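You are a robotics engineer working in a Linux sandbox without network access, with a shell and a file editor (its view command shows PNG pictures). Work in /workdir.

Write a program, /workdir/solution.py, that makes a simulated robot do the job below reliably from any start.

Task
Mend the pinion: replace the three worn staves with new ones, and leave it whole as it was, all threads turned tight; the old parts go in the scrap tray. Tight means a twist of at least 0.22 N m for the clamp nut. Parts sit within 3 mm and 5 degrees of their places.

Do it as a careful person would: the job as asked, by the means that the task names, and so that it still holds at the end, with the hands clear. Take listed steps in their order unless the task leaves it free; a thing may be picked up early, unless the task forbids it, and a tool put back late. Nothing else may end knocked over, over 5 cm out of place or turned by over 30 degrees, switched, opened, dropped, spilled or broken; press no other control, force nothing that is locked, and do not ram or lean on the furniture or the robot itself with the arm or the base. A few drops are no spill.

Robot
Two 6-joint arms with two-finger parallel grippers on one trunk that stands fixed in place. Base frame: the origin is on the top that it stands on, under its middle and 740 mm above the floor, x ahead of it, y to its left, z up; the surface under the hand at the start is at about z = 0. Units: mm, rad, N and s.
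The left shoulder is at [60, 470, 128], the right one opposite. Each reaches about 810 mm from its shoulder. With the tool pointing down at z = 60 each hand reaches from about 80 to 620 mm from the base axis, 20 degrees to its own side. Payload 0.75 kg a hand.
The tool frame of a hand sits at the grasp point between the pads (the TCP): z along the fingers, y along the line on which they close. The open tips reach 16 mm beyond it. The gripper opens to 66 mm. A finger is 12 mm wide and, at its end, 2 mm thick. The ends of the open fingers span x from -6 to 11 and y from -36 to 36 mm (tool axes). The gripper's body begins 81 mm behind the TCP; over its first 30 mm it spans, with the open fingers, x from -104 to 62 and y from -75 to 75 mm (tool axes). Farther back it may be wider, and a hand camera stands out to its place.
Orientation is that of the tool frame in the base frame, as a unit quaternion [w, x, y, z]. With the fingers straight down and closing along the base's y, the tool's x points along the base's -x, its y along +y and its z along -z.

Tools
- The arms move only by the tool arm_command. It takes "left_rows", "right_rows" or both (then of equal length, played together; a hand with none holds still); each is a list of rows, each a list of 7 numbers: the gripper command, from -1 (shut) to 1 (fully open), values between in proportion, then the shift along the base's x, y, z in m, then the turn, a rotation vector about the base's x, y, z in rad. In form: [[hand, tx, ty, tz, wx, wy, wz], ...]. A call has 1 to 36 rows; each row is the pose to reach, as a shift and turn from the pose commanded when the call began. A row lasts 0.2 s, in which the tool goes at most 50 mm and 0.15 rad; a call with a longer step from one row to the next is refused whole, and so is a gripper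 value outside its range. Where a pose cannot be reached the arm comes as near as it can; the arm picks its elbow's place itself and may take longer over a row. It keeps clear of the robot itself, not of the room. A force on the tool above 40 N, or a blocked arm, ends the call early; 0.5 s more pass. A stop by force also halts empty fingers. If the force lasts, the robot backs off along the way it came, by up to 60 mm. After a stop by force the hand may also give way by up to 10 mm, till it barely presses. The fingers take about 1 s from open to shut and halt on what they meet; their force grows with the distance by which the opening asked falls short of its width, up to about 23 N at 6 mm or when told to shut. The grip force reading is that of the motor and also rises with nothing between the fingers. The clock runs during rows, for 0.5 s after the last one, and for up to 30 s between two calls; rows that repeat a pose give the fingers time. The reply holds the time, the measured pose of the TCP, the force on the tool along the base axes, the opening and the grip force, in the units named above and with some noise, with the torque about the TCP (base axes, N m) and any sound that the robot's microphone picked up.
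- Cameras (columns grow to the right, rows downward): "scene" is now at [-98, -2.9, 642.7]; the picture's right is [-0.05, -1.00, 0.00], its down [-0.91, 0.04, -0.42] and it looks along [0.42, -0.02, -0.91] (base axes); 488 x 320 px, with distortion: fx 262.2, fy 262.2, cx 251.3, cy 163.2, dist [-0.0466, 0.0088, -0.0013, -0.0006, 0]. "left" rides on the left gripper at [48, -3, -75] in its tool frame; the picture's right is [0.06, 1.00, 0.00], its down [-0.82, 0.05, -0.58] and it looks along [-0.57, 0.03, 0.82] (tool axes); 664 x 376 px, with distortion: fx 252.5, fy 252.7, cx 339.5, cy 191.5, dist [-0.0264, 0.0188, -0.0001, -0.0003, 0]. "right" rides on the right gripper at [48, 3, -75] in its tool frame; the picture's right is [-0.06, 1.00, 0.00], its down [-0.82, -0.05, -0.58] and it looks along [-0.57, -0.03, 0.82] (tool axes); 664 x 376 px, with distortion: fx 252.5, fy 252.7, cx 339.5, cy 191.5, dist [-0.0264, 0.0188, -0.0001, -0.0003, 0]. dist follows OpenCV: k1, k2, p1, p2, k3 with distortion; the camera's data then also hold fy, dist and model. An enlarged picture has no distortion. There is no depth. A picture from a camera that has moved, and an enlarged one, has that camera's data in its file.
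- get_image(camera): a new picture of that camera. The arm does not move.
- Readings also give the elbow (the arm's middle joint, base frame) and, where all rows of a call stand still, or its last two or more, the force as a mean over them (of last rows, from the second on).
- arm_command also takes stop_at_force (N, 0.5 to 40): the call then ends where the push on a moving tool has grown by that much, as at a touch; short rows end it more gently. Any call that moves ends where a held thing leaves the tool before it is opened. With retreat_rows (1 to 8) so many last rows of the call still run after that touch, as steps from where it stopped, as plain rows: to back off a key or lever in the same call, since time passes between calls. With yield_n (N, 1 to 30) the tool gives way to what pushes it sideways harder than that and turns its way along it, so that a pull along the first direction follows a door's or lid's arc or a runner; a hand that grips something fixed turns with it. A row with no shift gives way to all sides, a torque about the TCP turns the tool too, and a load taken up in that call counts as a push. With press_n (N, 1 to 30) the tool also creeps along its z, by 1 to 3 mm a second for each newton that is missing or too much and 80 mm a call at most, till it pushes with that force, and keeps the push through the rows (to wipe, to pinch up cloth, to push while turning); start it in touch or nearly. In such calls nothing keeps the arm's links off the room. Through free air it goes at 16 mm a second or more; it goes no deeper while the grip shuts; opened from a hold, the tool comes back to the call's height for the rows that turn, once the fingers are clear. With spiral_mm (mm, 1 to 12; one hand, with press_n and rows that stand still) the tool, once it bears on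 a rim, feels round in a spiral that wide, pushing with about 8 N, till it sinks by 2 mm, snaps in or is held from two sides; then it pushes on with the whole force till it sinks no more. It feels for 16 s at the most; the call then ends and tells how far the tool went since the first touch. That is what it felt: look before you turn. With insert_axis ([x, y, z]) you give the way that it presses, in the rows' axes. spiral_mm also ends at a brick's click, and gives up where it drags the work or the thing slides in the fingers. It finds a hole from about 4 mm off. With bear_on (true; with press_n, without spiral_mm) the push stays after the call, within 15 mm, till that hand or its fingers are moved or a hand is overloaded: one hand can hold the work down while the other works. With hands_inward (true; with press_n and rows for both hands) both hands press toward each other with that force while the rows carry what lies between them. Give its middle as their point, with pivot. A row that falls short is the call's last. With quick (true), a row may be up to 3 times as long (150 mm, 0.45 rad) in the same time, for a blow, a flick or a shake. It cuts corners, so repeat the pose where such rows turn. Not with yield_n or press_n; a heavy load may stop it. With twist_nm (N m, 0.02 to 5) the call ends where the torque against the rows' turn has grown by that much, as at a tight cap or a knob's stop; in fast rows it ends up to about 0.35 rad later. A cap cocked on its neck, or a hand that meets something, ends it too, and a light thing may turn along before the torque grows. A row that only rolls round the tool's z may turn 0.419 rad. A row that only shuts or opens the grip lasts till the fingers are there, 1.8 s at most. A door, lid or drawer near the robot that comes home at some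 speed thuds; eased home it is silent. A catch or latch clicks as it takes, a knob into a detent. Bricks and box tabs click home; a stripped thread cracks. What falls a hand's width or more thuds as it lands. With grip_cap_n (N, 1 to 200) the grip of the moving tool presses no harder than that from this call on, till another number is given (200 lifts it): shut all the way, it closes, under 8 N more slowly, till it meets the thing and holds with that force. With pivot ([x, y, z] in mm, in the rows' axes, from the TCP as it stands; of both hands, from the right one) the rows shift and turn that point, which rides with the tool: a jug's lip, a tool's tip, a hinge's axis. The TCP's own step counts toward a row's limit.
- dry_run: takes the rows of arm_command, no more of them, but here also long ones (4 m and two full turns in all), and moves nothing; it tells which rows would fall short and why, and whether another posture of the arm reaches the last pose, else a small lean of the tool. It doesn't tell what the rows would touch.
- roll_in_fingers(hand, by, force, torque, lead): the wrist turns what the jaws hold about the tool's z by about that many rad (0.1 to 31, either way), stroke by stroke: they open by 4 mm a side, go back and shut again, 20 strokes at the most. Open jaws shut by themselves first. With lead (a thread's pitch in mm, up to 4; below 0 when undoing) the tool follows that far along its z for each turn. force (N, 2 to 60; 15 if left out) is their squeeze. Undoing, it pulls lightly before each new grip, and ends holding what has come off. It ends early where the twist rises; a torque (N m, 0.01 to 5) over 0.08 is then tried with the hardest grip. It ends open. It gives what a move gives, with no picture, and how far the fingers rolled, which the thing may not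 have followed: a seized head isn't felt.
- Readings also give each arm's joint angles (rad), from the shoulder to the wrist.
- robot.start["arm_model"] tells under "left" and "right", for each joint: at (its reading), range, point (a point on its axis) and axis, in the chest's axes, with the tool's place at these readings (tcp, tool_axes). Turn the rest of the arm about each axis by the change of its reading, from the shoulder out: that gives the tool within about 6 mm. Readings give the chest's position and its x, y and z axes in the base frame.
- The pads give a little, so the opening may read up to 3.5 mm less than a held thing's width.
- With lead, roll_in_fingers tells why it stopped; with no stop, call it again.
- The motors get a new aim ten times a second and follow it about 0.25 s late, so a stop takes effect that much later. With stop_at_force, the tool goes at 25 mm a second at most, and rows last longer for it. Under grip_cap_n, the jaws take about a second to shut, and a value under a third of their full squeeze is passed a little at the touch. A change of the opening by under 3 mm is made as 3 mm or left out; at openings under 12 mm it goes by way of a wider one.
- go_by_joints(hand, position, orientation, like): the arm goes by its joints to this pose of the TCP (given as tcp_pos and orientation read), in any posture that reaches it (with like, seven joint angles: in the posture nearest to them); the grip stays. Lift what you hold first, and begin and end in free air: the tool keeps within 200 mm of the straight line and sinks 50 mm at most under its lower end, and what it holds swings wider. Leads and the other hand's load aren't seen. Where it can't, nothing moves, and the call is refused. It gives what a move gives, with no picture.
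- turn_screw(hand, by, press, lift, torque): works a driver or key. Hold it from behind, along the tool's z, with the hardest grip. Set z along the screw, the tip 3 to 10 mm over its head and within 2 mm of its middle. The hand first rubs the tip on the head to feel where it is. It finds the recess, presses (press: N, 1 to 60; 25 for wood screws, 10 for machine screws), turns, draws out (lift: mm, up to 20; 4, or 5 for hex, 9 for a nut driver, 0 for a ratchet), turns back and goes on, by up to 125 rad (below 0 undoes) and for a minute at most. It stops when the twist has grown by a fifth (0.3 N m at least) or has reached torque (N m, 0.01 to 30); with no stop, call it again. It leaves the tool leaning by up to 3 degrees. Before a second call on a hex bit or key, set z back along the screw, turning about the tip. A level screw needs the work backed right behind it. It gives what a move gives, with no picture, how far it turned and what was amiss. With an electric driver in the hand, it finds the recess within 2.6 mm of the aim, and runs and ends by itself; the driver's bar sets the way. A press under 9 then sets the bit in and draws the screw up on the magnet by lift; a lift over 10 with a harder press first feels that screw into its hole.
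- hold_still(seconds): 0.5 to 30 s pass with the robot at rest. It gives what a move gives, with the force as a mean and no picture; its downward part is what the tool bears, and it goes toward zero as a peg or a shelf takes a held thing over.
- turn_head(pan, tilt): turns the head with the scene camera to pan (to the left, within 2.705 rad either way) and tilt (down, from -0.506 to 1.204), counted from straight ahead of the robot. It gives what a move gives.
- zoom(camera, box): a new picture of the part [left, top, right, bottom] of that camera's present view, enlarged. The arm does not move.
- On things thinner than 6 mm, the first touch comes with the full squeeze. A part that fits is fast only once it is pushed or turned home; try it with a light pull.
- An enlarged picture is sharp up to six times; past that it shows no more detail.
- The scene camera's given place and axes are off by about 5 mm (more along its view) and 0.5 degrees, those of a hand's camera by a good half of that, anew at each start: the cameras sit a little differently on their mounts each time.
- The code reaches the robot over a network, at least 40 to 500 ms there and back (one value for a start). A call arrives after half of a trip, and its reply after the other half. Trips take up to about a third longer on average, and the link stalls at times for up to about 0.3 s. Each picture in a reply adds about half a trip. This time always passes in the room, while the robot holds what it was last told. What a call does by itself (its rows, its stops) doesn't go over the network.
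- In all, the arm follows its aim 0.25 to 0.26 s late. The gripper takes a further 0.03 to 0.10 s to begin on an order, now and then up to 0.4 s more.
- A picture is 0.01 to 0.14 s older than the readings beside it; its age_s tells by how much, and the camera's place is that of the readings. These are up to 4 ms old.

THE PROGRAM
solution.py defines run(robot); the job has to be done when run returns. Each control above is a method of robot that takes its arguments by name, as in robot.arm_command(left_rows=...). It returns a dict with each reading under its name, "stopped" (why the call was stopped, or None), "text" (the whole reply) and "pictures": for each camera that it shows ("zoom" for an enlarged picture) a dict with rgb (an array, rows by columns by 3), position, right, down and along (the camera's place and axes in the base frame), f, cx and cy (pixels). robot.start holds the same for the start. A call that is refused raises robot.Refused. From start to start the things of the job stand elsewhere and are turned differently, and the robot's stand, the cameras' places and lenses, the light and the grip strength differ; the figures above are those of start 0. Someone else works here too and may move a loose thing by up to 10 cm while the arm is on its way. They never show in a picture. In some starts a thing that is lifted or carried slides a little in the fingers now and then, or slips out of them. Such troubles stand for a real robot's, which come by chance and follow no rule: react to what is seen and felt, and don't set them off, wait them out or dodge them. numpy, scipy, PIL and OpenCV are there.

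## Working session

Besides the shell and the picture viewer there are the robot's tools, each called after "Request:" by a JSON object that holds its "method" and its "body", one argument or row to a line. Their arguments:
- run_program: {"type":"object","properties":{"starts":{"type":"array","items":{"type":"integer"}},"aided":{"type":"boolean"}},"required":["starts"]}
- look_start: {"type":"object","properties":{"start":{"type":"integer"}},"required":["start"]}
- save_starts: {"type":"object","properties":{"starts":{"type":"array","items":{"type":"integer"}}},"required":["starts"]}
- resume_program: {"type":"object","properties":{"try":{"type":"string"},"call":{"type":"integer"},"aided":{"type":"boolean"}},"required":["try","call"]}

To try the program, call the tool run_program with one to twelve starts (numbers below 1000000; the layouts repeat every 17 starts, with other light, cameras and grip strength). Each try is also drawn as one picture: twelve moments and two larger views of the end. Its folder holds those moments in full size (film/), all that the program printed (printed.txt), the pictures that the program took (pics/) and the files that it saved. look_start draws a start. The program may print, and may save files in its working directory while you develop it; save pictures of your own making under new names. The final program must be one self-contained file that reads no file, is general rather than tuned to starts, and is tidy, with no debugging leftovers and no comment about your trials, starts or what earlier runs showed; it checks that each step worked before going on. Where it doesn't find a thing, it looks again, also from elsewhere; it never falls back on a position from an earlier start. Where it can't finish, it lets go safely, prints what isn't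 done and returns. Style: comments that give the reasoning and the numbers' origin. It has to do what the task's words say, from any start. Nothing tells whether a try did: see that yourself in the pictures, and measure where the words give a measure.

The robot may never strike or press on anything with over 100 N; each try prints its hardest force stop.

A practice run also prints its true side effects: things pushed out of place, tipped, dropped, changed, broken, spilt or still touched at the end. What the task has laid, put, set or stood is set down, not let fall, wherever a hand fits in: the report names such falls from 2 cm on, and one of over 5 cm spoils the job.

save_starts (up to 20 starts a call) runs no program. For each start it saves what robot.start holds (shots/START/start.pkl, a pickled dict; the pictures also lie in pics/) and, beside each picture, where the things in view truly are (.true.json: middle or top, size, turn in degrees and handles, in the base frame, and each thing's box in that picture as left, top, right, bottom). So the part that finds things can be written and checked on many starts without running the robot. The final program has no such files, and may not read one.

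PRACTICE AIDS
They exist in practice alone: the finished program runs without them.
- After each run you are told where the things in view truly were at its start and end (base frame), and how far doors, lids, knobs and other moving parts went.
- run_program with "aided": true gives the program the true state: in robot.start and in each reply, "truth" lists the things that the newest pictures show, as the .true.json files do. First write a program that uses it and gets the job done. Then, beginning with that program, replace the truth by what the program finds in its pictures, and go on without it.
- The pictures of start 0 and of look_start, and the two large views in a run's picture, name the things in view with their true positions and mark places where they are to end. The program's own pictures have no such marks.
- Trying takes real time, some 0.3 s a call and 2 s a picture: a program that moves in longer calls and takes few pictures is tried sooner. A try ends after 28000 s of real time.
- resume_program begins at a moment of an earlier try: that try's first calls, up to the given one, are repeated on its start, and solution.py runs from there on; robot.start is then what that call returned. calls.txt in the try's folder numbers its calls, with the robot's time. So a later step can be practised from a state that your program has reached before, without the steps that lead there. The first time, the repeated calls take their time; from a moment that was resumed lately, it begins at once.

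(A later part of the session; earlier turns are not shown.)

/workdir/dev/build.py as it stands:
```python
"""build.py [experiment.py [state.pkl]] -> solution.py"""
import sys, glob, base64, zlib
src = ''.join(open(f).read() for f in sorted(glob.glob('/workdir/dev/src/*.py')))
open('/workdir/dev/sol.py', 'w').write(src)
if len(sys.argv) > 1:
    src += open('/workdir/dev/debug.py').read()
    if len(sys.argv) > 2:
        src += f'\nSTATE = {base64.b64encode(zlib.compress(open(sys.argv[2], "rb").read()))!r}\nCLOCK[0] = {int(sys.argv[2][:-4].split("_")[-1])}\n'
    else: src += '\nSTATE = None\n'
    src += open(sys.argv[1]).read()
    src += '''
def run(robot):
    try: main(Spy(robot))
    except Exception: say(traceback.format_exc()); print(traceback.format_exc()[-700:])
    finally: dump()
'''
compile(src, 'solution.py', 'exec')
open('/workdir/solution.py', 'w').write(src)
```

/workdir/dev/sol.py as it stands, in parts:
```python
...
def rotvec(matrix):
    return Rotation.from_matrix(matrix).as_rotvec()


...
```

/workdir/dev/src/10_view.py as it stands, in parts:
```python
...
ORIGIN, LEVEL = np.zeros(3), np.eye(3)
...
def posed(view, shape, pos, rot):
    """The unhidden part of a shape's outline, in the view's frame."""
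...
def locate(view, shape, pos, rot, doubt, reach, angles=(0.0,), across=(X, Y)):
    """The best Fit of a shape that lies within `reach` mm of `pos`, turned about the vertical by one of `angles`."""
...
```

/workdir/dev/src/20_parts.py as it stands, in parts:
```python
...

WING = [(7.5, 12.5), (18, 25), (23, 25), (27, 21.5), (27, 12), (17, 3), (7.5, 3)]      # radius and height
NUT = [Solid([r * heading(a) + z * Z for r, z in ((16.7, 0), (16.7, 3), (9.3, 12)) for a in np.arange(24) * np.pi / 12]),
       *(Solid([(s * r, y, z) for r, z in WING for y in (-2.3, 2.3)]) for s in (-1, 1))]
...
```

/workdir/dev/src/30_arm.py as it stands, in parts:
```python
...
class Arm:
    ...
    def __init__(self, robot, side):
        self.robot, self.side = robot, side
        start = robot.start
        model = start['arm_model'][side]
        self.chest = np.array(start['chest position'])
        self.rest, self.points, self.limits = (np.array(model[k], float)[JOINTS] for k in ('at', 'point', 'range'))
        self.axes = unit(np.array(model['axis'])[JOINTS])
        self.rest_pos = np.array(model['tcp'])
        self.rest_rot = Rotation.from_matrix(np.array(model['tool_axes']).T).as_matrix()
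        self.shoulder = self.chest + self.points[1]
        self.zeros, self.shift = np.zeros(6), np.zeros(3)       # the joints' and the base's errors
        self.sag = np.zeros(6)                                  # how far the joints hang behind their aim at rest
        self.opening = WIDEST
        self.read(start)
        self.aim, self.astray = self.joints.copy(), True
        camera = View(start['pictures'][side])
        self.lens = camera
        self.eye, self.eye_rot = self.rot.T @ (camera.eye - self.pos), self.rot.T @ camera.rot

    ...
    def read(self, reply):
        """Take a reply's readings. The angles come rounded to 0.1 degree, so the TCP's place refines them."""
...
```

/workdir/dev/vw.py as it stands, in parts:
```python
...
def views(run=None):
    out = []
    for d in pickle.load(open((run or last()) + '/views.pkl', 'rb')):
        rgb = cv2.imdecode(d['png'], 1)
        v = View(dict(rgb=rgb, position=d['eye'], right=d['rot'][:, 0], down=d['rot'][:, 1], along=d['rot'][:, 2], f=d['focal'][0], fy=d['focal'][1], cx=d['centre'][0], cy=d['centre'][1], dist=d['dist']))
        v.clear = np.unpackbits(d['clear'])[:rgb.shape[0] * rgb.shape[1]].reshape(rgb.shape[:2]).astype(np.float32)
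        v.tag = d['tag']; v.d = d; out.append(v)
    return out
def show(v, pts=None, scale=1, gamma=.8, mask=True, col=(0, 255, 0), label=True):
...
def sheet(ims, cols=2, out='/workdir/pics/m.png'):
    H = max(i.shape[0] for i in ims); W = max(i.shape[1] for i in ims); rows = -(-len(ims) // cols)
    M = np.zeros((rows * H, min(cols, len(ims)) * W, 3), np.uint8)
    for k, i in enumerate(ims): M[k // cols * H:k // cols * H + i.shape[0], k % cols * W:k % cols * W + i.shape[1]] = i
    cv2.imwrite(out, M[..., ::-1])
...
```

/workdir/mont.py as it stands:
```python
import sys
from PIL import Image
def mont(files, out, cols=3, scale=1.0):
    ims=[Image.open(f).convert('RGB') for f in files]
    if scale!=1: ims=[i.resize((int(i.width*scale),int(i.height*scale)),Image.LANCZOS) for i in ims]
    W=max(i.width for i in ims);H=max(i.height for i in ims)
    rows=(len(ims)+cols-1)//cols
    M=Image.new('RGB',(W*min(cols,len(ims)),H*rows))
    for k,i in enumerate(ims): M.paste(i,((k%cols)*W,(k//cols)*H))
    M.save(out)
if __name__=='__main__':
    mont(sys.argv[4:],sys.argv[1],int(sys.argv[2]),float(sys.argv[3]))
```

```bash
cd /workdir; cat dev/x2.py dev/x3.py dev/x4.py dev/x5.py dev/x6.py dev/x7.py dev/x8.py dev/t2.py dev/t3.py; ls runs; nproc; free -g
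```

```text
def roll(a, by, step=0.3, rise=0.0):
    n = int(np.ceil(abs(by) / step)); j0 = a.aim.copy(); d = np.zeros(6); d[5] = by * np.sign(a.chain(a.aim)[2][5, 5])
    return a.play([j0 + d * (i + 1) / n for i in range(n)] + [j0 + d])
def main(robot):
    A, C = state_load(robot, None)
    a = A['left']
    def nut():
        scene_zoom(robot, C + [0, 0, 165], 6)
        t = truth(robot, 'clamp nut'); say('nut', t)
    say([t['name'] for t in robot.start.get('truth', [])])
    R = hand_axes(0.0)
    a.swing((at_height(C, 230), R)); a.place(at_height(C, 200), R, .5); tell('over', a)
    keep('over', a.look(C + [0, 0, 165], 2.5))
    a.place(at_height(C, 171), R, .5); tell('down', a)
    keep('down', a.look(C + [0, 0, 165], 2))
    nut(); say([t['name'] for t in robot.truth])
    state_save('atnut', (A, C))
    for k in range(4):
        a.fingers(0); tell('shut', a); say(a.reply['left_gripper_force'])
        if k == 0:
            keep('shut', a.look(C + [0, 0, 165], 2))
            for i in range(10):
                roll(a, 0.02); tell('  t', a)
            roll(a, np.pi - .2)
        else: roll(a, np.pi)
        tell('turned', a)
        keep('turned', a.look(C + [0, 0, 165], 2))
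        a.fingers(66); tell('open', a)
        roll(a, -np.pi); tell('back', a)
        nut()
    state_save('stroked', (A, C))
def roll(a, by, step=0.3, rise=0.0):
    n = int(np.ceil(abs(by) / step)); j0 = a.aim.copy(); d = np.zeros(6); d[5] = by * np.sign(a.chain(a.aim)[2][5, 5])
    return a.play([j0 + d * (i + 1) / n for i in range(n)] + [j0 + d])
def main(robot):
    A, C = state_load(robot, None)
    a = A['left']
    def nut():
        scene_zoom(robot, C + [0, 0, 165], 6)
        t = truth(robot, 'clamp nut'); say('nut', t)
    R = hand_axes(0.0)
    for k in range(4, 20):
        z = 176 + .75 * k
        a.place(at_height(C, z), R, .8, tries=2)
        a.fingers(0); tell('shut', a); z0 = a.pos[2]
        p, Rr = a.target(); a.glide(p + 1.5 * Z, Rr)
        roll(a, np.pi)
        tell('turned', a)
        p, Rr = a.target(); a.glide(p + 3.5 * Z, Rr, 1, calm=True); tell('pulled', a); say('rose', a.pos[2] - z0)
        if a.pos[2] - z0 > 3.5: break
        a.glide(p - .75 * Z, Rr, 2)
        a.fingers(66)
        roll(a, -np.pi)
        if k % 2: nut()
    keep('off', a.look(C + [0, 0, 170], 2)); nut()
    p, Rr = a.target(); a.glide(p + 10 * Z, Rr, 2, calm=True); tell('up', a)
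    keep('off', a.look(C + [0, 0, 170], 2))
    p, Rr = a.target(); a.glide(p + 25 * Z, Rr, 5, calm=True); tell('up', a)
    keep('off', a.look(C + [0, 0, 170], 2)); nut()
    state_save('nutoff', (A, C))
def roll(a, by, step=0.3, rise=0.0):
    n = int(np.ceil(abs(by) / step)); j0 = a.aim.copy(); d = np.zeros(6); d[5] = by * np.sign(a.chain(a.aim)[2][5, 5])
    return a.play([j0 + d * (i + 1) / n for i in range(n)] + [j0 + d])
def main(robot):
    A, C = state_load(robot, None)
    a = A['left']
    def nut():
        scene_zoom(robot, C + [0, 0, 165], 6)
        t = truth(robot, 'clamp nut'); say('nut', t[0]['centre'], t[0]['yaw'], t[0]['tilt'], t[0]['foot_top_z']) if t else 0
    R = hand_axes(np.pi)
    # nut base = TCP - 24
    for off in ([3, 0], [2, 0], [1.2, 0], [0, 2], [0, -2], [-2, 0], [0, 0]):
        p = C + [*off, 0]
        a.place(at_height(p, 193), R, .4); tell(f'above {off}', a)
        a.glide(at_height(p, 183), R, 1, calm=True); tell('  down', a); nut()
        if off != [0, 0]: a.glide(at_height(p, 193), R, 2)
    for k in range(16):
        z0 = a.pos[2]
        a.glide(at_height(C, z0 - 2), R)
        ok = a.play([a.aim]); 
        tq = []
        for i in range(4):
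            roll(a, -np.pi / 4); tq.append(a.torque[2]); 
            if abs(a.aim[5] - a.joints[5]) > .03: break
        tell('turned', a); say(np.array(tq))
        if abs(a.aim[5] - a.joints[5]) > .03: break
        if k < 3:
            p, Rr = a.target(); a.glide(p + 6 * Z, Rr, 1, calm=True); tell('pulled', a)
            a.glide(p + 2 * Z, Rr, 2)
        z = a.pos[2]
        a.fingers(66); roll(a, np.pi); nut()
        a.place(at_height(C, 186 - .75 * (k + 1)), R, .8, tries=2)
        a.fingers(0)
        if k == 10: state_save('nearly', (A, C))
    nut()
def main(robot):
    A, C = state_load(robot, None)
    a = A['left']
    R = hand_axes(np.pi)
    a.place(at_height(C, 230), R, .4, tries=2)
    q = a.aim - a.sag
    rng = np.random.default_rng(0)
    def rep(tag, seq, n=6):
        E = []; P = []
        for i in range(n):
            kick = rng.normal(size=6) * STICK * 2
            a.play([q + a.sag + kick] * 2 + [q + a.sag + STICK * s for s in seq])
            E.append((a.joints - q) * 1000); P.append(a.pos - a.pose(q)[0])
        say(tag, len(seq), 'mean', np.mean(E, 0), 'sd', np.std(E, 0), 'pos sd', np.std(P, 0))
        if tag == 'shiver': say('\n', np.array(E))
    rep('shiver', SHIVER, 8)
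    rep('slow', np.repeat([1.8, -1.6, 1.4, -1.2, 1.0, -.8, .6, -.4], 2).tolist() + [0])
    rep('slow3', np.repeat([1.6, -1.35, 1.1, -.85, .6], 3).tolist() + [0])
    rep('uni', [-2, -2, -1, 0, .7, 1, 1, 1, 0])
    rep('uni-', [2, 2, 1, 0, -.7, -1, -1, -1, 0])
    rep('uni.7', [-2, -2, -1, 0, .5, .7, .7, .7, 0])
    rep('uni1.5', [-2, -2, -1, 0, 1, 1.5, 1.5, 1.5, 0.5])
    rep('fine', [(2.2 - .07 * i) * (-1) ** i for i in range(28)] + [0])
    rep('none', [0, 0, 0])
def main(robot):
    A, C = state_load(robot, None)
    a = A['left']; b = A['right']
    b.play(b.shiver(b.aim - b.sag)); j0 = b.joints.copy(); p0 = b.pos.copy(); say('sag', b.sag * 1000)
    r = robot.arm_command(right_rows=[[1, .002 * i, 0, 0, 0, 0, 0] for i in range(1, 20)], stop_at_force=0.5); b.read(r)
    say('after stop', b.pos - p0); j1 = b.joints.copy(); p1 = b.pos.copy()
    b.aim = j1; b.play([b.aim + STICK * s for s in SHIVER]); say('after shiver', b.pos - p1, (b.joints - j1) * 1000)
    def nut():
        scene_zoom(robot, C + [0, 0, 165], 6)
        t = truth(robot, 'clamp nut'); return (t[0]['centre'], t[0]['yaw'], t[0]['tilt'], t[0]['foot_top_z']) if t else 0
    side = np.pi / 2 * 3
    P = np.array([PAD_X, 0, 0])
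    R = hand_axes(side); c = at_height(C, 177)
    a.swing((c - R @ P + 30 * Z, R)); a.place(c - R @ P + 15 * Z, R, .8, tries=3); a.glide(c - R @ P, R, 3)
    a.fingers(30); tell('fork', a); keep('fork', a.look(C + [0, 0, 165], 2)); say(nut())
    for k in range(60):
        side -= .15 if k < 4 else .06
        R = hand_axes(side)
        a.glide(c - R @ P, R, pivot=P); a.play([a.aim] * 3)
        say(k, f'side {np.degrees(side):.0f} defl7 {(a.aim[5]-a.joints[5])*1000:.0f} tq {a.torque[2]:.2f} w {a.width}', a.pos - a.target()[0], nut()[1] if k % 2 == 0 else '')
        if k % 9 == 0: keep('fork', a.look(C + [0, 0, 165], 2))
        if abs(a.torque[2]) > 1.5: break
def main(robot):
    A, C = state_load(robot, None)
    a = A['left']
    def T(name):
        t = truth(robot, name); return [(x['centre'], x['yaw'], x['tilt'], x['foot_top_z']) for x in t]
    P = np.array([.7, 0, 0])
    R = hand_axes(0.0)
    a.swing((at_height(C, 230), R)); a.place(at_height(C, 200) - R @ P, R, .6); a.glide(at_height(C, 176) - R @ P, R, 4)
    for k in range(18):
        a.fingers(0); w = a.width
        a.lift(.75); a.roll(np.pi if k else np.pi * 1.3); z0 = a.pos[2]
        a.lift(6, 2); rose = a.pos[2] - z0; say(k, w, rose, a.lag())
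        if rose > 3: break
        a.lift(-6, 2); a.fingers(66); a.roll(-np.pi)
    a.lift(40)
    keep('nuthand', a.look(a.pos, 2))
    spot = np.array([400, 150, 0.]); R = hand_axes(bearing(a.shoulder - spot))
    a.swing((at_height(spot, 230), R)); a.glide(at_height(spot, 45), R, 20); a.place(at_height(spot, 45), R, 1, tries=2)
    keep('nuthand', a.look(a.pos, 2))
    a.lift(-14, 4); say('touch', a.touch(20)); tell('set', a)
    a.fingers(66); a.lift(40); keep('nuttable', a.look(spot + 12 * Z, 2.5)); say(T('clamp nut'))
    a.lift(100); keep('nuttable', a.look())
    R = hand_axes(np.radians(135)); P = np.array([PAD_X, 0, 0])
    a.swing((at_height(spot, 230), a.rot), (at_height(C, 230), R)); a.place(at_height(C, 185) - R @ P, R, .6)
    keep('hub', a.look(C + 150 * Z, 2))
    a.glide(at_height(C, 149) - R @ P, R, 4); a.fingers(0); tell('hub', a); keep('dischand', a.look())
    state_save('hub', (A, C))
    for i in range(8): a.lift(3, 1.5); say(a.lag(), a.width)
    a.lift(46, 4); tell('lifted', a); keep('dischand', a.look()); say(T('top disc'))
    a.place(at_height(C, 225) - R @ P, R, .6); say('sag', a.sag * 1000); keep('dischand', a.look()); say(T('top disc'))
    spot = np.array([150, 230, 0.]); R2 = hand_axes(np.radians(135))
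    a.glide(at_height(spot, 225), R2, 15); a.glide(at_height(spot, 60), R2, 15); a.place(at_height(spot, 60), R2, 1, tries=2)
    a.lift(-16, 4); say('touch', a.touch(20)); tell('set', a)
    a.fingers(66); a.lift(60); keep('disctable', a.look()); say(T('top disc'))
    a.lift(130); keep('disctable', a.look())
    for i, (side, lean, r, z) in enumerate([(np.pi / 2, 0, 35, 200), (np.pi / 2, 0, 50, 150), (np.pi, 0, 50, 150), (np.pi / 4, .4, 90, 180)]):
        R = hand_axes(side, lean); p = at_height(C + heading(side) * r, z)
        a.swing((at_height(p, 200), R)); a.place(p, R, 1); keep('open', a.look())
    p = np.array([290, 400, 320.]); a.swing((at_height(a.pos, 250), a.rot), (p, hand_axes(bearing(a.shoulder - p))))
    scene_zoom(robot, C + [0, 0, 90], 4); scene_zoom(robot, C + [0, 0, 0], 1.01)
    say(T('worn stave'), T('pale stave'))
    state_save('open', (A, C))
def main(robot):
    A, C = state_load(robot, None)
    a = A['right']
    def T(name):
        t = truth(robot, name); return [(x['centre'], x['yaw'], x['tilt']) for x in t]
    P = np.array([PAD_X, 0, 0])
    S = C + hole_place(7); side = -np.pi / 4
    R = hand_axes(side, .9); p = at_height(C + heading(side) * 110, 110)
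    a.swing((at_height(p, 260), hand_axes(side)), (p, R)); a.place(p, R, 1)
    keep('side', a.look(S + 80 * Z, 1.7)); keep('side', a.look(S + 115 * Z, 5))
    R = hand_axes(side); a.opening = 30
    a.swing((at_height(p, 170), hand_axes(side, .4)), (at_height(S, 170), R)); a.place(at_height(S, 156) - R @ P, R, .6)
    keep('over', a.look(S + 110 * Z, 2))
    a.glide(at_height(S, 115) - R @ P, R, 4); tell('down', a); keep('down', a.look(S + 90 * Z, 2))
    a.fingers(0); tell('shut', a); keep('shut', a.look(S + 90 * Z, 2))
    for i in range(5): a.lift(3, 1.5); say(a.lag(), a.width)
    a.lift(20, 4); keep('lifted', a.look(S + 110 * Z, 2)); say(T('worn stave'))
    a.lift(70, 10); keep('high', a.look(S + 38 * Z, 4)); keep('high', a.look(a.pos - 30 * Z, 2))
    a.lift(40, 10)
    tray = np.array([234, -188, 0.]); yaw = np.radians(-118)
    say(truth(robot, 'scrap tray'))
    side = yaw
    R = hand_axes(side)
    a.swing((at_height(tray + heading(side) * 40, 250), R)); a.place(*a.target(), 2, tries=1)
    keep('tray', a.look())
    # foot toward the far end, grip toward the camera side
    foot = tray - heading(side) * 40 + 9 * Z; L = 87
    def at(tilt, lean):
        R = hand_axes(side, lean); return foot + L * (np.cos(tilt) * Z + np.sin(tilt) * heading(side)) - R @ P, R
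    p, R = at(.5, .5); a.swing((p + 60 * Z, R)); a.place(p + 30 * Z, R, 2); keep('tray', a.look()); a.glide(p + 8 * Z, R, 5)
    for t in np.arange(.5, 1.2, .1):
        a.glide(*at(t, .5 - (t - .5) * .5), 4); say(t, a.pos, a.lag(), a.width)
    keep('laid', a.look()); say(T('worn stave'))
    a.fingers(34); keep('laid', a.look()); say(T('worn stave')); a.lift(100); keep('laid', a.look())
    p = np.array([290, -400, 320.]); a.swing((at_height(a.pos, 250), a.rot), (p, hand_axes(bearing(a.shoulder - p))))
    scene_zoom(robot, tray, 3); scene_zoom(robot, C + 80 * Z, 4); scene_zoom(robot, np.array([294, 273, 50.]), 4)
    a = A['left']; S = np.array([290, 213, 0.]); side = np.radians(176); R = hand_axes(side); a.opening = 40
    a.swing((at_height(S + heading(side) * 20, 200), R)); a.place(*a.target(), 2); keep('rack', a.look())
    a.place(at_height(S, 136) - R @ P, R, .6); keep('rack', a.look(S + 90 * Z, 2)); say(T('pale stave'))
    state_save('rack', (A, C))
from vw import *
import time
C = np.array([195, 40, 0.])
V = {}
for r in ('010', '011', '017', '018'): V.update({r + v.tag + str(v.d['call']): v for v in views(f'/workdir/runs/{r}_start0')})
ims = []
def rep(k, v, shape, f, ref):
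    print(k, f.pos - ref, np.degrees(rotvec(f.rot)), f'share {f.share:.2f} n {f.count}', 'spread', f.spread * [1, 1, 1, 57, 57, 57]); ims.append(show(v, posed(v, shape, f.pos, f.rot), .9))
for k, ref in (('010nut025', C + 152 * Z), ('011over68', C + 152 * Z), ('017nuttable168', np.array([399, 148, 0.])), ('017nuttable170', np.array([399, 148, 0.]))):
    v = V[k]; t = time.time(); pos, sc = seek(v, nut_core, ref + [8, -6, 0], LEVEL, 20); yaw = best_turn(v, nut_shape, pos, np.radians(np.arange(0, 180, 4)))
    f = Fit([v], nut_shape, pos, turn(yaw * Z), [3, 3, 3, .01, .01, .1], 2); print(sc, pos - ref, time.time() - t); rep(k, v, nut_shape, f, ref)
for k, ref in (('017dischand181', C + 114 * Z), ('017dischand198', np.array([194, 40, 181.])), ('017disctable214', np.array([147, 233, 0.])), ('017disctable216', np.array([147, 233, 0.]))):
    v = V[k]; t = time.time(); pos, sc = seek(v, disc_rim, ref + [8, -6, 0], LEVEL, 20); yaw = best_turn(v, bare_disc_shape, pos, np.radians(np.arange(0, 360, 3)))
    f = Fit([v], bare_disc_shape, pos, turn(yaw * Z), [3, 3, 4, .03, .03, .1], 3); print(sc, pos - ref, time.time() - t); rep(k, v, bare_disc_shape, f, ref)
for k, filled in (('017open225', range(8)), ('018over255', range(8)), ('018lifted266', range(7)), ('018high269', range(7))):
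    v = V[k]; sh = cage_shape(list(filled))
    if 'lifted' in k or 'high' in k:
        foot = v.eye * 0 + [230, 5 if 'lifted' in k else 3, 58 if 'lifted' in k else 134]
        g = Fit([v], stave_shape(ANY), foot, LEVEL, [3, 3, 4, .05, .05, .001], 3); rep(k, v, stave_shape(ANY), g, foot)
        v.hide([g.pos + g.rot @ (11 * heading(a) + z * Z) for a in np.arange(12) * np.pi / 6 for z in (9, 97)], 3)
    f = Fit([v], sh, C, LEVEL, [3, 3, 3, .01, .01, .02], 3); rep(k, v, sh, f, C)
v = V['018over255']; foot = C + hole_place(7) + 28 * Z; g = Fit([v], stave_shape(ANY), foot, LEVEL, [3, 3, 3, .01, .01, .001], 3); rep('over', v, stave_shape(ANY), g, foot)
sheet(ims, 3)
from vw import *
import sol
C = np.array([195, 40, 0.])
V = {}
for r in ('010', '011', '017'): V.update({r + v.tag + str(v.d['call']): v for v in views(f'/workdir/runs/{r}_start0')})
cases = (('010nut025', C + 152 * Z, 90), ('011over68', C + 152 * Z, 90), ('011down75', C + 152 * Z, 90), ('017nuttable168', np.array([398, 149, 0.]), 46), ('010nut129', C + 152 * Z, 90), ('010nut236', C + 152 * Z, 90))
def build(p):
    rb, zb, rt, zt, th, r0, z0, r1, zw, r2, r3, z3, z4, r5, z5 = p
    W = [(r0, z0), (r1, zw), (r2, zw), (r3, z3), (r3, z4), (r5, z5), (r0, z5)]
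    sol.NUT[:] = [Solid([r * heading(a) + z * Z for r, z in ((rb, 0), (rb, zb), (rt, zt)) for a in np.arange(24) * np.pi / 12]), *(Solid([(s * r, y, z) for r, z in W for y in (-th, th)]) for s in (-1, 1))]
p = np.array([18, 3, 9.5, 12, 2.3, 7.5, 12.5, 18, 25, 23, 27, 21.5, 12, 17, 3.])
poses = [(ref, turn(np.radians(y) * Z)) for k, ref, y in cases]
def score(p, refit=False):
    build(p); tot = 0
    for i, (k, ref, y) in enumerate(cases):
        v = V[k]
        if refit:
            f = locate(v, nut_shape, poses[i][0], poses[i][1], [3, 3, 1.5, .01, .01, .03], 4); poses[i] = f.pos, f.rot; print(k, f.pos - ref, np.degrees(rotvec(f.rot)), f'{f.share:.2f}')
        e = posed(v, nut_shape, *poses[i]); uv, ac = in_picture(v, e); o, s = nearest_edges(v, uv, ac, e[:, 3], 5)
        tot += np.mean(np.minimum(s, .15) * np.exp(-.5 * (o / 1.8) ** 2))
    return tot
for it in range(4):
    best = score(p, True)
    for i in range(len(p)):
        if i in (3,): continue
        for d in (.6, -.6, .25, -.25):
            q = p.copy(); q[i] += d; s = score(q)
            if s > best: best, p = s, q
    print(best, p)
build(p)
sheet([show(V[k], posed(V[k], nut_shape, *poses[i]), .9) for i, (k, _, _) in enumerate(cases)], 3)
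002_start1
003_start0
004_start0
005_start0
005_start1
005_start11
006_start0
007_start0
008_start0
010_start0
011_start0
012_start0
013_start0
014_start0
015_start0
016_start0
017_start0
018_start0
2
               total        used        free      shared  buff/cache   available
Mem:               3           0           3           0           0           3
Swap:              0           0           0
```

View /workdir/start0/pics/000_scene.png

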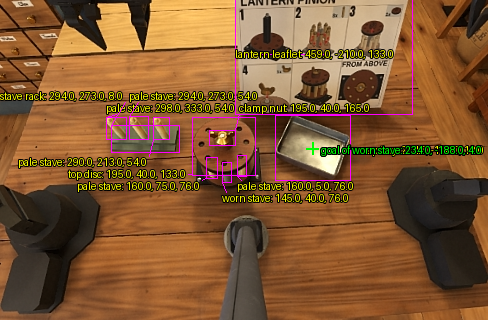

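```bash
cd /workdir; python3 - <<'E'
import re
p='dev/src/20_parts.py'; s=open(p).read()
s=s.replace("WING = [(7.5, 12.5), (18, 25), (23, 25), (27, 21.5), (27, 12), (17, 3), (7.5, 3)]      # radius and height","WING = [(8.3, 11.7), (17.2, 24.8), (23.5, 24.8), (26.8, 21.5), (26.8, 12.3), (16.4, 3), (8.3, 3)]   # radius, height")
s=s.replace("((16.7, 0), (16.7, 3), (9.3, 12))","((18, 0), (18, 3), (9.9, 12))")
open(p,'w').write(s)
E
python3 dev/build.py; python3 - <<'E'
import json,glob,numpy as np
for n in range(17):
    f = glob.glob(f'/workdir/shots/{n}/pics/*scene.true.json')[0]; d = json.load(open(f)); d = d if isinstance(d, list) else d.get('things', d)
    T={t['name']:t for t in d}
    def c(k):
        if k not in T: return 'none'
        t=T[k]; p=t.get('centre',t.get('middle')); return f"({p[0]:.0f},{p[1]:.0f},{t['yaw']:.0f})"
    print(n, 'disc',c('top disc'),'nut',c('clamp nut'),'rack',c('stave rack'),'tray',c('scrap tray'),'leaf',c('lantern leaflet'))
print(d[0], [ (t['name'],t['size']) for t in d])
E
```

```text
0 disc (195,40,-90) nut (195,40,-90) rack (294,273,-94) tray (234,-188,-118) leaf (459,-210,-90)
1 disc (245,-10,-90) nut (245,-10,-90) rack (384,223,-108) tray (218,-265,-106) leaf (510,-273,-101)
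2 disc (145,40,-90) nut (145,40,-90) rack (128,277,-83) tray none leaf (401,-137,-96)
3 disc (195,40,-90) nut (195,40,-90) rack (349,247,-95) tray (164,-217,-60) leaf (511,-145,-87)
4 disc (245,40,-90) nut (245,40,-90) rack (407,220,-59) tray (289,-172,-59) leaf (536,-228,-100)
5 disc (245,-10,-90) nut (245,-10,-90) rack (174,275,-111) tray (300,-205,-105) leaf (544,-191,-91)
6 disc (195,40,-90) nut (195,40,-90) rack (137,274,-68) tray (213,-235,-75) leaf (453,-101,-91)
7 disc (195,40,-90) nut (195,40,-90) rack (157,250,-55) tray (253,-251,-74) leaf (474,-215,-94)
8 disc (245,40,-90) nut (245,40,-90) rack (134,170,-89) tray (221,-259,-113) leaf none
9 disc (295,-10,-90) nut (295,-10,-90) rack (204,234,-114) tray (257,-291,-88) leaf (582,-183,-88)
10 disc (195,40,-90) nut (195,40,-90) rack (277,257,-103) tray (197,-220,-103) leaf (501,-204,-92)
11 disc (245,-10,-90) nut (245,-10,-90) rack (263,296,-103) tray (294,-250,-86) leaf (493,-291,-90)
12 disc (295,40,-90) nut (295,40,-90) rack (233,288,-81) tray (275,-242,-61) leaf (551,-229,-90)
13 disc (195,40,-90) nut (195,40,-90) rack (355,272,-118) tray (265,-191,-59) leaf (482,-146,-91)
14 disc (295,40,-90) nut (295,40,-90) rack (209,216,-98) tray (266,-213,-80) leaf none
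15 disc (195,40,-90) nut (195,40,-90) rack (85,178,-85) tray none leaf (443,-132,-85)
16 disc (295,-60,-90) nut (295,-60,-90) rack (191,230,-80) tray (227,-260,-126) leaf (545,-263,-86)
{'name': 'pale stave', 'centre': [295.0, -110.0, 76.0], 'size': [20.0, 20.0, 96.0], 'yaw': -90.0, 'tilt': 0, 'foot_top_z': [28.0, 124.0]} [('pale stave', [20.0, 20.0, 96.0]), ('pale stave', [20.0, 20.0, 96.0]), ('pale stave', [20.0, 20.0, 96.0]), ('pale stave', [20.0, 20.0, 96.0]), ('pale stave', [20.0, 20.0, 96.0]), ('pale stave', [20.0, 20.0, 96.0]), ('pale stave', [20.0, 20.0, 96.0]), ('top disc', [139.0, 139.0, 38.0]), ('clamp nut', [54.0, 33.0, 25.0]), ('worn stave', [20.0, 20.0, 96.0]), ('worn stave', [20.0, 20.0, 96.0]), ('worn stave', [20.0, 20.0, 96.0]), ('scrap', [164.0, 124.0]), ('scrap tray', [170.0, 130.0, 35.0]), ('lantern leaflet', [420.0, 193.0, 265.0]), ('stave rack', [180.0, 80.0, 16.0])]
```

```bash
cd /workdir; python3 mont.py pics/m.png 4 0.8 $(for n in 1 2 3 5 6 7 9 10 12 13 14 16; do ls shots/$n/pics/*scene.png; done)
```

```text
(no output)
```

View /workdir/pics/m.png

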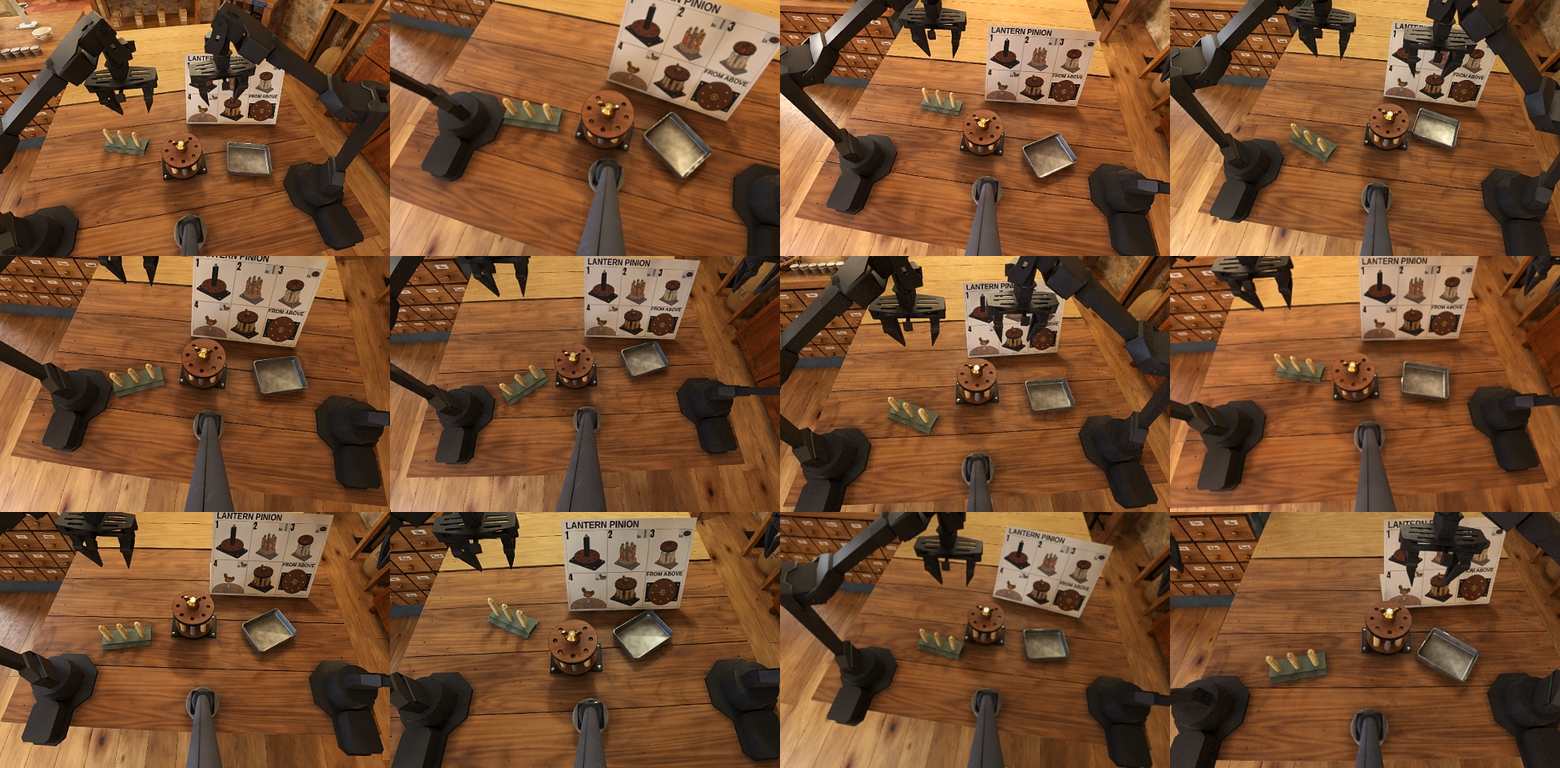

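```bash
cd /workdir
cat > dev/t2.py <<'E'
from vw import *
import time
C = np.array([195, 40, 0.])
V = {}
for r in ('010', '011', '017', '018'): V.update({r + v.tag + str(v.d['call']): v for v in views(f'/workdir/runs/{r}_start0')})
print(list(V))
ims = []
def rep(k, v, shape, f, ref, t):
    print(k, f.pos - ref, np.degrees(rotvec(f.rot)), f'share {f.share:.2f} n {f.count}', 'spread', f.spread * [1, 1, 1, 57, 57, 57], f'{time.time()-t:.1f}s'); ims.append(show(v, posed(v, shape, f.pos, f.rot), .8))
for k, ref in (('010nut025', C + 152 * Z), ('017nuttable168', np.array([399, 148, 0.])), ('017nuttable170', np.array([399, 148, 0.]))):
    v = V[k]; t = time.time()
    f = locate(v, nut_shape, ref + [8, -6, 0], LEVEL, [3, 3, 3, .01, .01, .1], 20, np.radians(np.arange(0, 180, 10))); rep(k, v, nut_shape, f, ref, t)
for k, ref in (('017dischand181', C + 114 * Z), ('017dischand198', np.array([194, 40, 181.])), ('017disctable214', np.array([147, 233, 0.])), ('017disctable216', np.array([147, 233, 0.]))):
    v = V[k]; t = time.time()
    f = locate(v, bare_disc_shape, ref + [8, -6, 0], LEVEL, [3, 3, 4, .03, .03, .1], 20, np.radians(np.arange(0, 360, 5))); rep(k, v, bare_disc_shape, f, ref, t)
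for k in V:
    if 'nuthand' in k: ims.append(show(V[k], None, .8))
sheet(ims, 3)
st = pickle.load(open('/workdir/shots/0/start.pkl', 'rb')); print(st['arm_model']['left'])
E
cd dev; python3 t2.py
```

```text
['010cal011', '010cal114', '010cal217', '010cal320', '010nut025', '010nut129', '010nut236', '010nut344', '010cal048', '010cal151', '010cal254', '010cal357', '010scene60', '011over68', '011down75', '011scene77', '011shut79', '011turned91', '011scene94', '011turned97', '011scene100', '011turned103', '011scene106', '011turned109', '011scene112', '017nuthand151', '017nuthand156', '017nuttable168', '017nuttable170', '017hub178', '017dischand181', '017dischand191', '017dischand198', '017disctable214', '017disctable216', '017open221', '017open225', '017open232', '017open237', '017scene240', '017scene241', '018side246', '018side247', '018over255', '018down257', '018shut259', '018lifted266', '018high268', '018high269']
010nut025 [ 0.27 -0.31 -0.4 ] [-0.22  0.76 90.16] share 0.58 n 180 spread [0.02 0.08 0.1  0.07 0.07 0.04] 0.4s
017nuttable168 [0.88 1.62 0.32] [-1.07 -0.62 46.48] share 0.59 n 192 spread [0.03 0.03 0.09 0.11 0.12 0.09] 0.3s
017nuttable170 [-0.18  1.08 -1.  ] [-0.6  -0.17 46.52] share 0.87 n 283 spread [0.1  0.09 0.47 0.3  0.29 0.21] 0.2s
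017dischand181 [0.32 0.21 0.39] [  0.03  -0.14 -90.09] share 0.78 n 131 spread [0.04 0.04 0.05 0.07 0.06 0.08] 0.7s
017dischand198 [ 0.9  -0.09 -0.13] [-0.55 -0.92  0.82] share 0.80 n 149 spread [0.04 0.04 0.06 0.08 0.07 0.07] 0.6s
017disctable214 [-1.44  0.22  0.67] [0.24 0.07 0.9 ] share 0.97 n 250 spread [0.04 0.04 0.08 0.09 0.09 0.06] 0.5s
017disctable216 [-2.52 -0.07 -0.31] [0.34 0.35 0.09] share 0.86 n 240 spread [0.09 0.08 0.26 0.19 0.2  0.12] 0.5s
{'at': [0.86307, 0.09582, 0.00017, 1.11928, -0.00017, 1.94639, 0.86027], 'range': [[-3.05433, 3.05433], [-1.81514, 1.22173], [0.0, 0.0], [0.03491, 3.10669], [-3.05433, 3.05433], [-1.8326, 2.19911], [-3.05433, 3.05433]], 'point': [[60.0, 470.0, -48.0], [60.0, 470.0, 0.0], [60.0, 470.0, 0.0], [117.2, 403.2, 293.0], [239.1, 260.7, 362.6], [300.0, 189.5, 397.4], [298.7, 191.1, 292.7]], 'axis': [[0.0, 0.0, -1.0], [0.7598, 0.6502, 0.0], [0.0, 0.0, 0.0], [0.7598, 0.6502, 0.0], [-0.6095, 0.7122, -0.3482], [0.7597, 0.6502, 0.0002], [0.0128, -0.0152, 0.9998]], 'slides': [False, False, False, False, False, False, False], 'tcp': [297.5, 192.5, 197.7], 'tool_axes': [[-0.9999, 0.0018, 0.012], [0.002, 0.9999, 0.0152], [-0.012, 0.0152, -0.9998]]}
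```

View /workdir/pics/m.png

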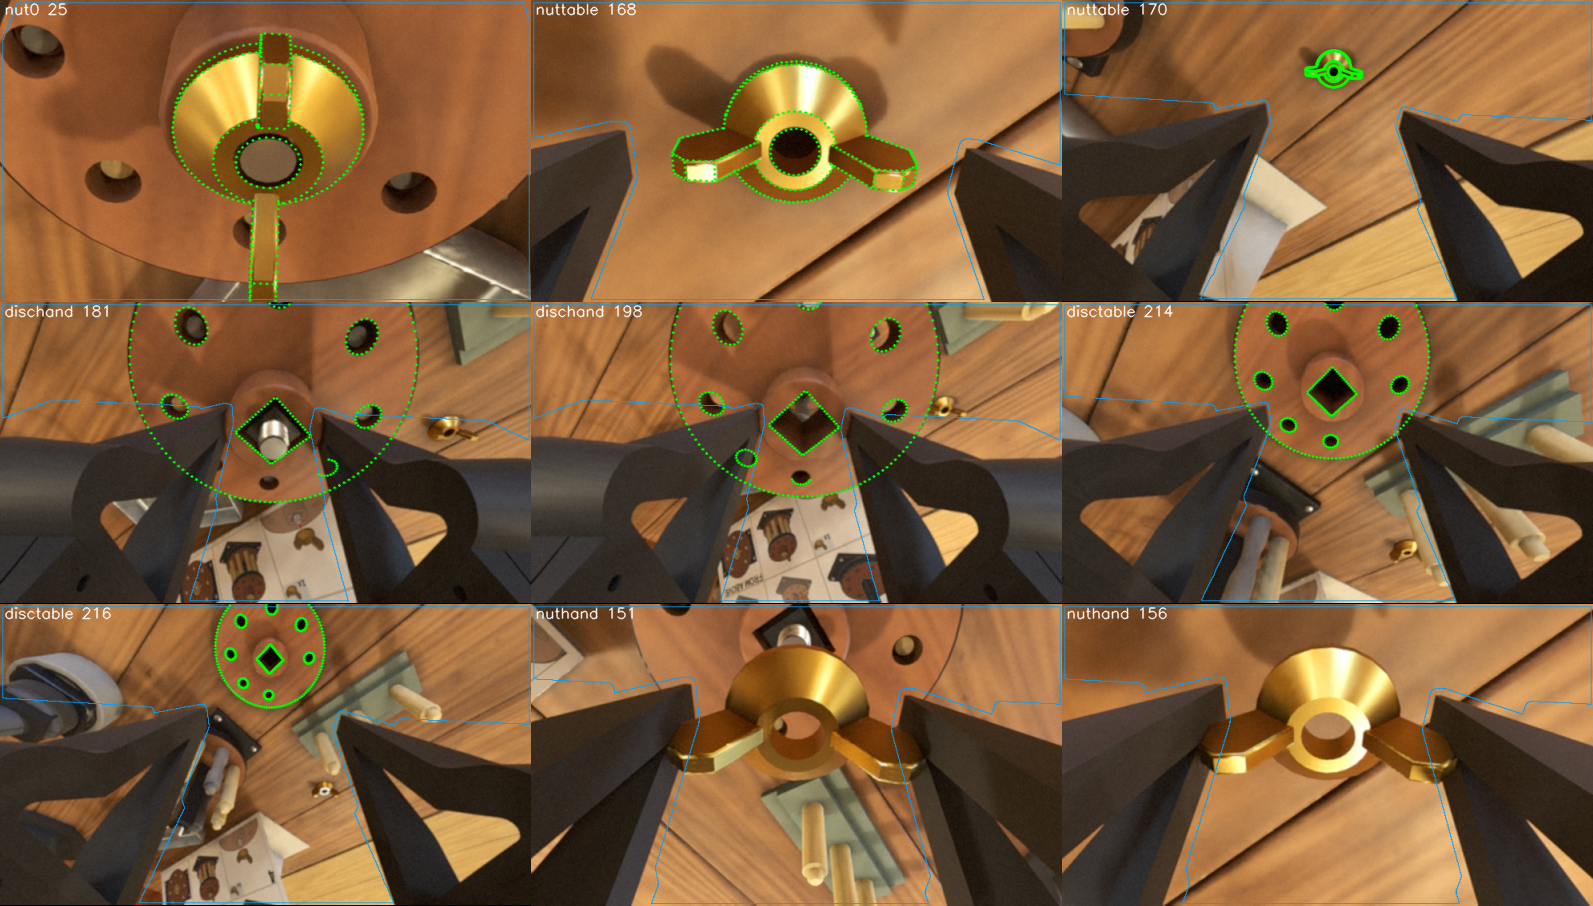

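```bash
cd /workdir; grep -l "defl7" runs/*/say.txt; grep defl7 runs/016_start0/say.txt | tail -22 | cut -c1-120; head -30 runs/017_start0/say.txt | cut -c1-200; cat runs/018_start0/say.txt | cut -c1-220 | tail -12
```

```text
runs/015_start0/say.txt
runs/016_start0/say.txt
[83 165s] 3 side 236 defl7 -4 tq 0.08 w 30.0 [-1.14  0.27  2.  ] 
[86 167s] 4 side 232 defl7 -3 tq 0.08 w 30.0 [-1.44  0.85  2.19] -90.00
[88 169s] 5 side 229 defl7 -1 tq 0.04 w 30.0 [-1.25 -0.03  2.24] 
[91 172s] 6 side 225 defl7 -7 tq 0.09 w 30.0 [-1.52  0.57  2.44] -90.00
[93 174s] 7 side 222 defl7 -2 tq -0.02 w 30.0 [-1.37  0.43  2.47] 
[96 176s] 8 side 218 defl7 -1 tq 0.05 w 30.0 [-0.7   1.25  2.62] -90.00
[98 179s] 9 side 215 defl7 -7 tq 0.13 w 30.8 [-0.09  0.58  2.63] 
[102 182s] 10 side 212 defl7 -10 tq 0.23 w 30.8 [-0.03  0.89  2.66] -93.00
[104 184s] 11 side 208 defl7 -9 tq 0.33 w 30.8 [0.   0.84 2.67] 
[107 186s] 12 side 205 defl7 -10 tq 0.40 w 31.2 [0.01 1.2  2.7 ] -99.00
[109 189s] 13 side 201 defl7 -16 tq 0.43 w 31.2 [0.08 1.1  2.71] 
[112 191s] 14 side 198 defl7 -15 tq 0.53 w 31.2 [0.2  1.05 2.8 ] -105.00
[114 194s] 15 side 194 defl7 -21 tq 0.54 w 31.2 [0.21 1.2  2.81] 
[117 196s] 16 side 191 defl7 -23 tq 0.70 w 31.2 [0.18 1.18 2.66] -112.00
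[119 198s] 17 side 187 defl7 -29 tq 0.78 w 31.2 [0.24 1.17 2.6 ] 
[122 201s] 18 side 184 defl7 -35 tq 0.89 w 31.4 [0.34 1.1  2.73] -118.00
[125 204s] 19 side 181 defl7 -35 tq 0.98 w 31.4 [0.34 1.36 2.76] 
[128 206s] 20 side 177 defl7 -40 tq 1.11 w 31.6 [0.47 1.36 2.56] -124.00
[130 208s] 21 side 174 defl7 -44 tq 1.22 w 31.6 [0.49 1.39 2.67] 
[133 211s] 22 side 170 defl7 -50 tq 1.35 w 31.6 [0.59 1.25 2.6 ] -130.00
[135 213s] 23 side 167 defl7 -48 tq 1.48 w 31.6 [0.69 1.34 2.69] 
[138 215s] 24 side 163 defl7 -55 tq 1.65 w 31.6 [0.89 1.44 2.62] -137.00
[72 164s] 0 53.20 0.29 [ 1.89  0.38 -4.85]
[79 178s] 1 53.20 0.10 [ 1.82  0.15 -7.33]
[86 193s] 2 53.20 0.06 [ 1.64  0.38 -8.89]
[93 207s] 3 53.20 0.38 [ 1.65  0.23 -8.87]
[100 221s] 4 53.20 0.30 [ 1.9  0.3 -9.2]
[107 235s] 5 53.20 0.23 [ 1.84  0.46 -9.44]
[114 249s] 6 53.20 0.19 [ 1.79  0.52 -9.04]
[121 264s] 7 53.20 0.25 [ 1.82  0.44 -9.37]
[128 278s] 8 53.20 0.09 [ 1.46  0.12 -9.22]
[135 292s] 9 53.20 0.16 [ 1.53 -0.24 -9.63]
[142 307s] 10 53.20 0.03 [ 1.91  0.79 -9.66]
[149 321s] 11 51.60 4.91 [ 0.91  1.   -4.8 ]
[165 348s] touch False
[165 348s] set l pos [400.45 148.93  17.35] defl [ 0.54 -1.07  6.21] [-0.53 -0.4   0.08] w 51.40 f [-2.1  3.1  1.8] t [-0.09 -0.02  0.02] j7 0.04
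[168 351s] [([399.0, 148.0, 13.0], -134.0, 0, [0.0, 25.0])]
[180 382s] hub l pos [198.35  36.96 151.56] defl [ 0.88 -0.56  2.56] [-0.45 -0.17 -0.04] w 41.60 f [ 2.1 -4.1  2.9] t [ 0.28  0.09 -0.03] j7 0.51
[181 382s] CHECKPOINT hub
[182 383s] [ 0.76 -0.55  1.4 ] 41.60
[183 384s] [ 0.65 -0.39  1.04] 41.60
[184 386s] [ 0.61  0.1  -0.82] 41.60
[185 387s] [ 0.62 -0.1  -1.89] 41.60
[186 388s] [ 0.65 -0.08 -2.28] 41.60
[187 390s] [ 0.66 -0.55 -2.28] 41.60
[188 391s] [ 0.52 -0.21 -2.38] 41.60
[189 392s] [ 0.53 -0.25 -3.62] 41.60
[190 395s] lifted l pos [196.89  38.25 214.83] defl [-0.58  0.73 -4.17] [ 0.48  0.22 -0.13] w 41.60 f [-1.2  1.4 -4.6] t [ 0.03 -0.09  0.02] j7 0.51
[191 395s] [([194.0, 42.0, 196.0], -90.0, 1, [176.0, 216.0])]
[197 414s] sag [ -2.23 -19.43 -23.88   4.12   9.48  -5.07]
[198 414s] [([194.0, 40.0, 200.0], -89.0, 1, [179.0, 220.0])]
[211 439s] touch True
    try: main(Spy(robot))
         ~~~~^^^^^^^^^^^^
  File "solution.py", line 661, in main
    a.lift(40, 10)
    ~~~~~~^^^^^^^^
  File "solution.py", line 500, in lift
    return self.glide(pos + by * Z, rot, step)
           ~~~~~~~~~~^^^^^^^^^^^^^^^^^^^^^^^^^
  File "solution.py", line 467, in glide
    raise Trouble(f'the {self.side} arm cannot reach {np.round(pos)}')
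<run_path>.Trouble: the right arm cannot reach [228.   7. 260.]
```

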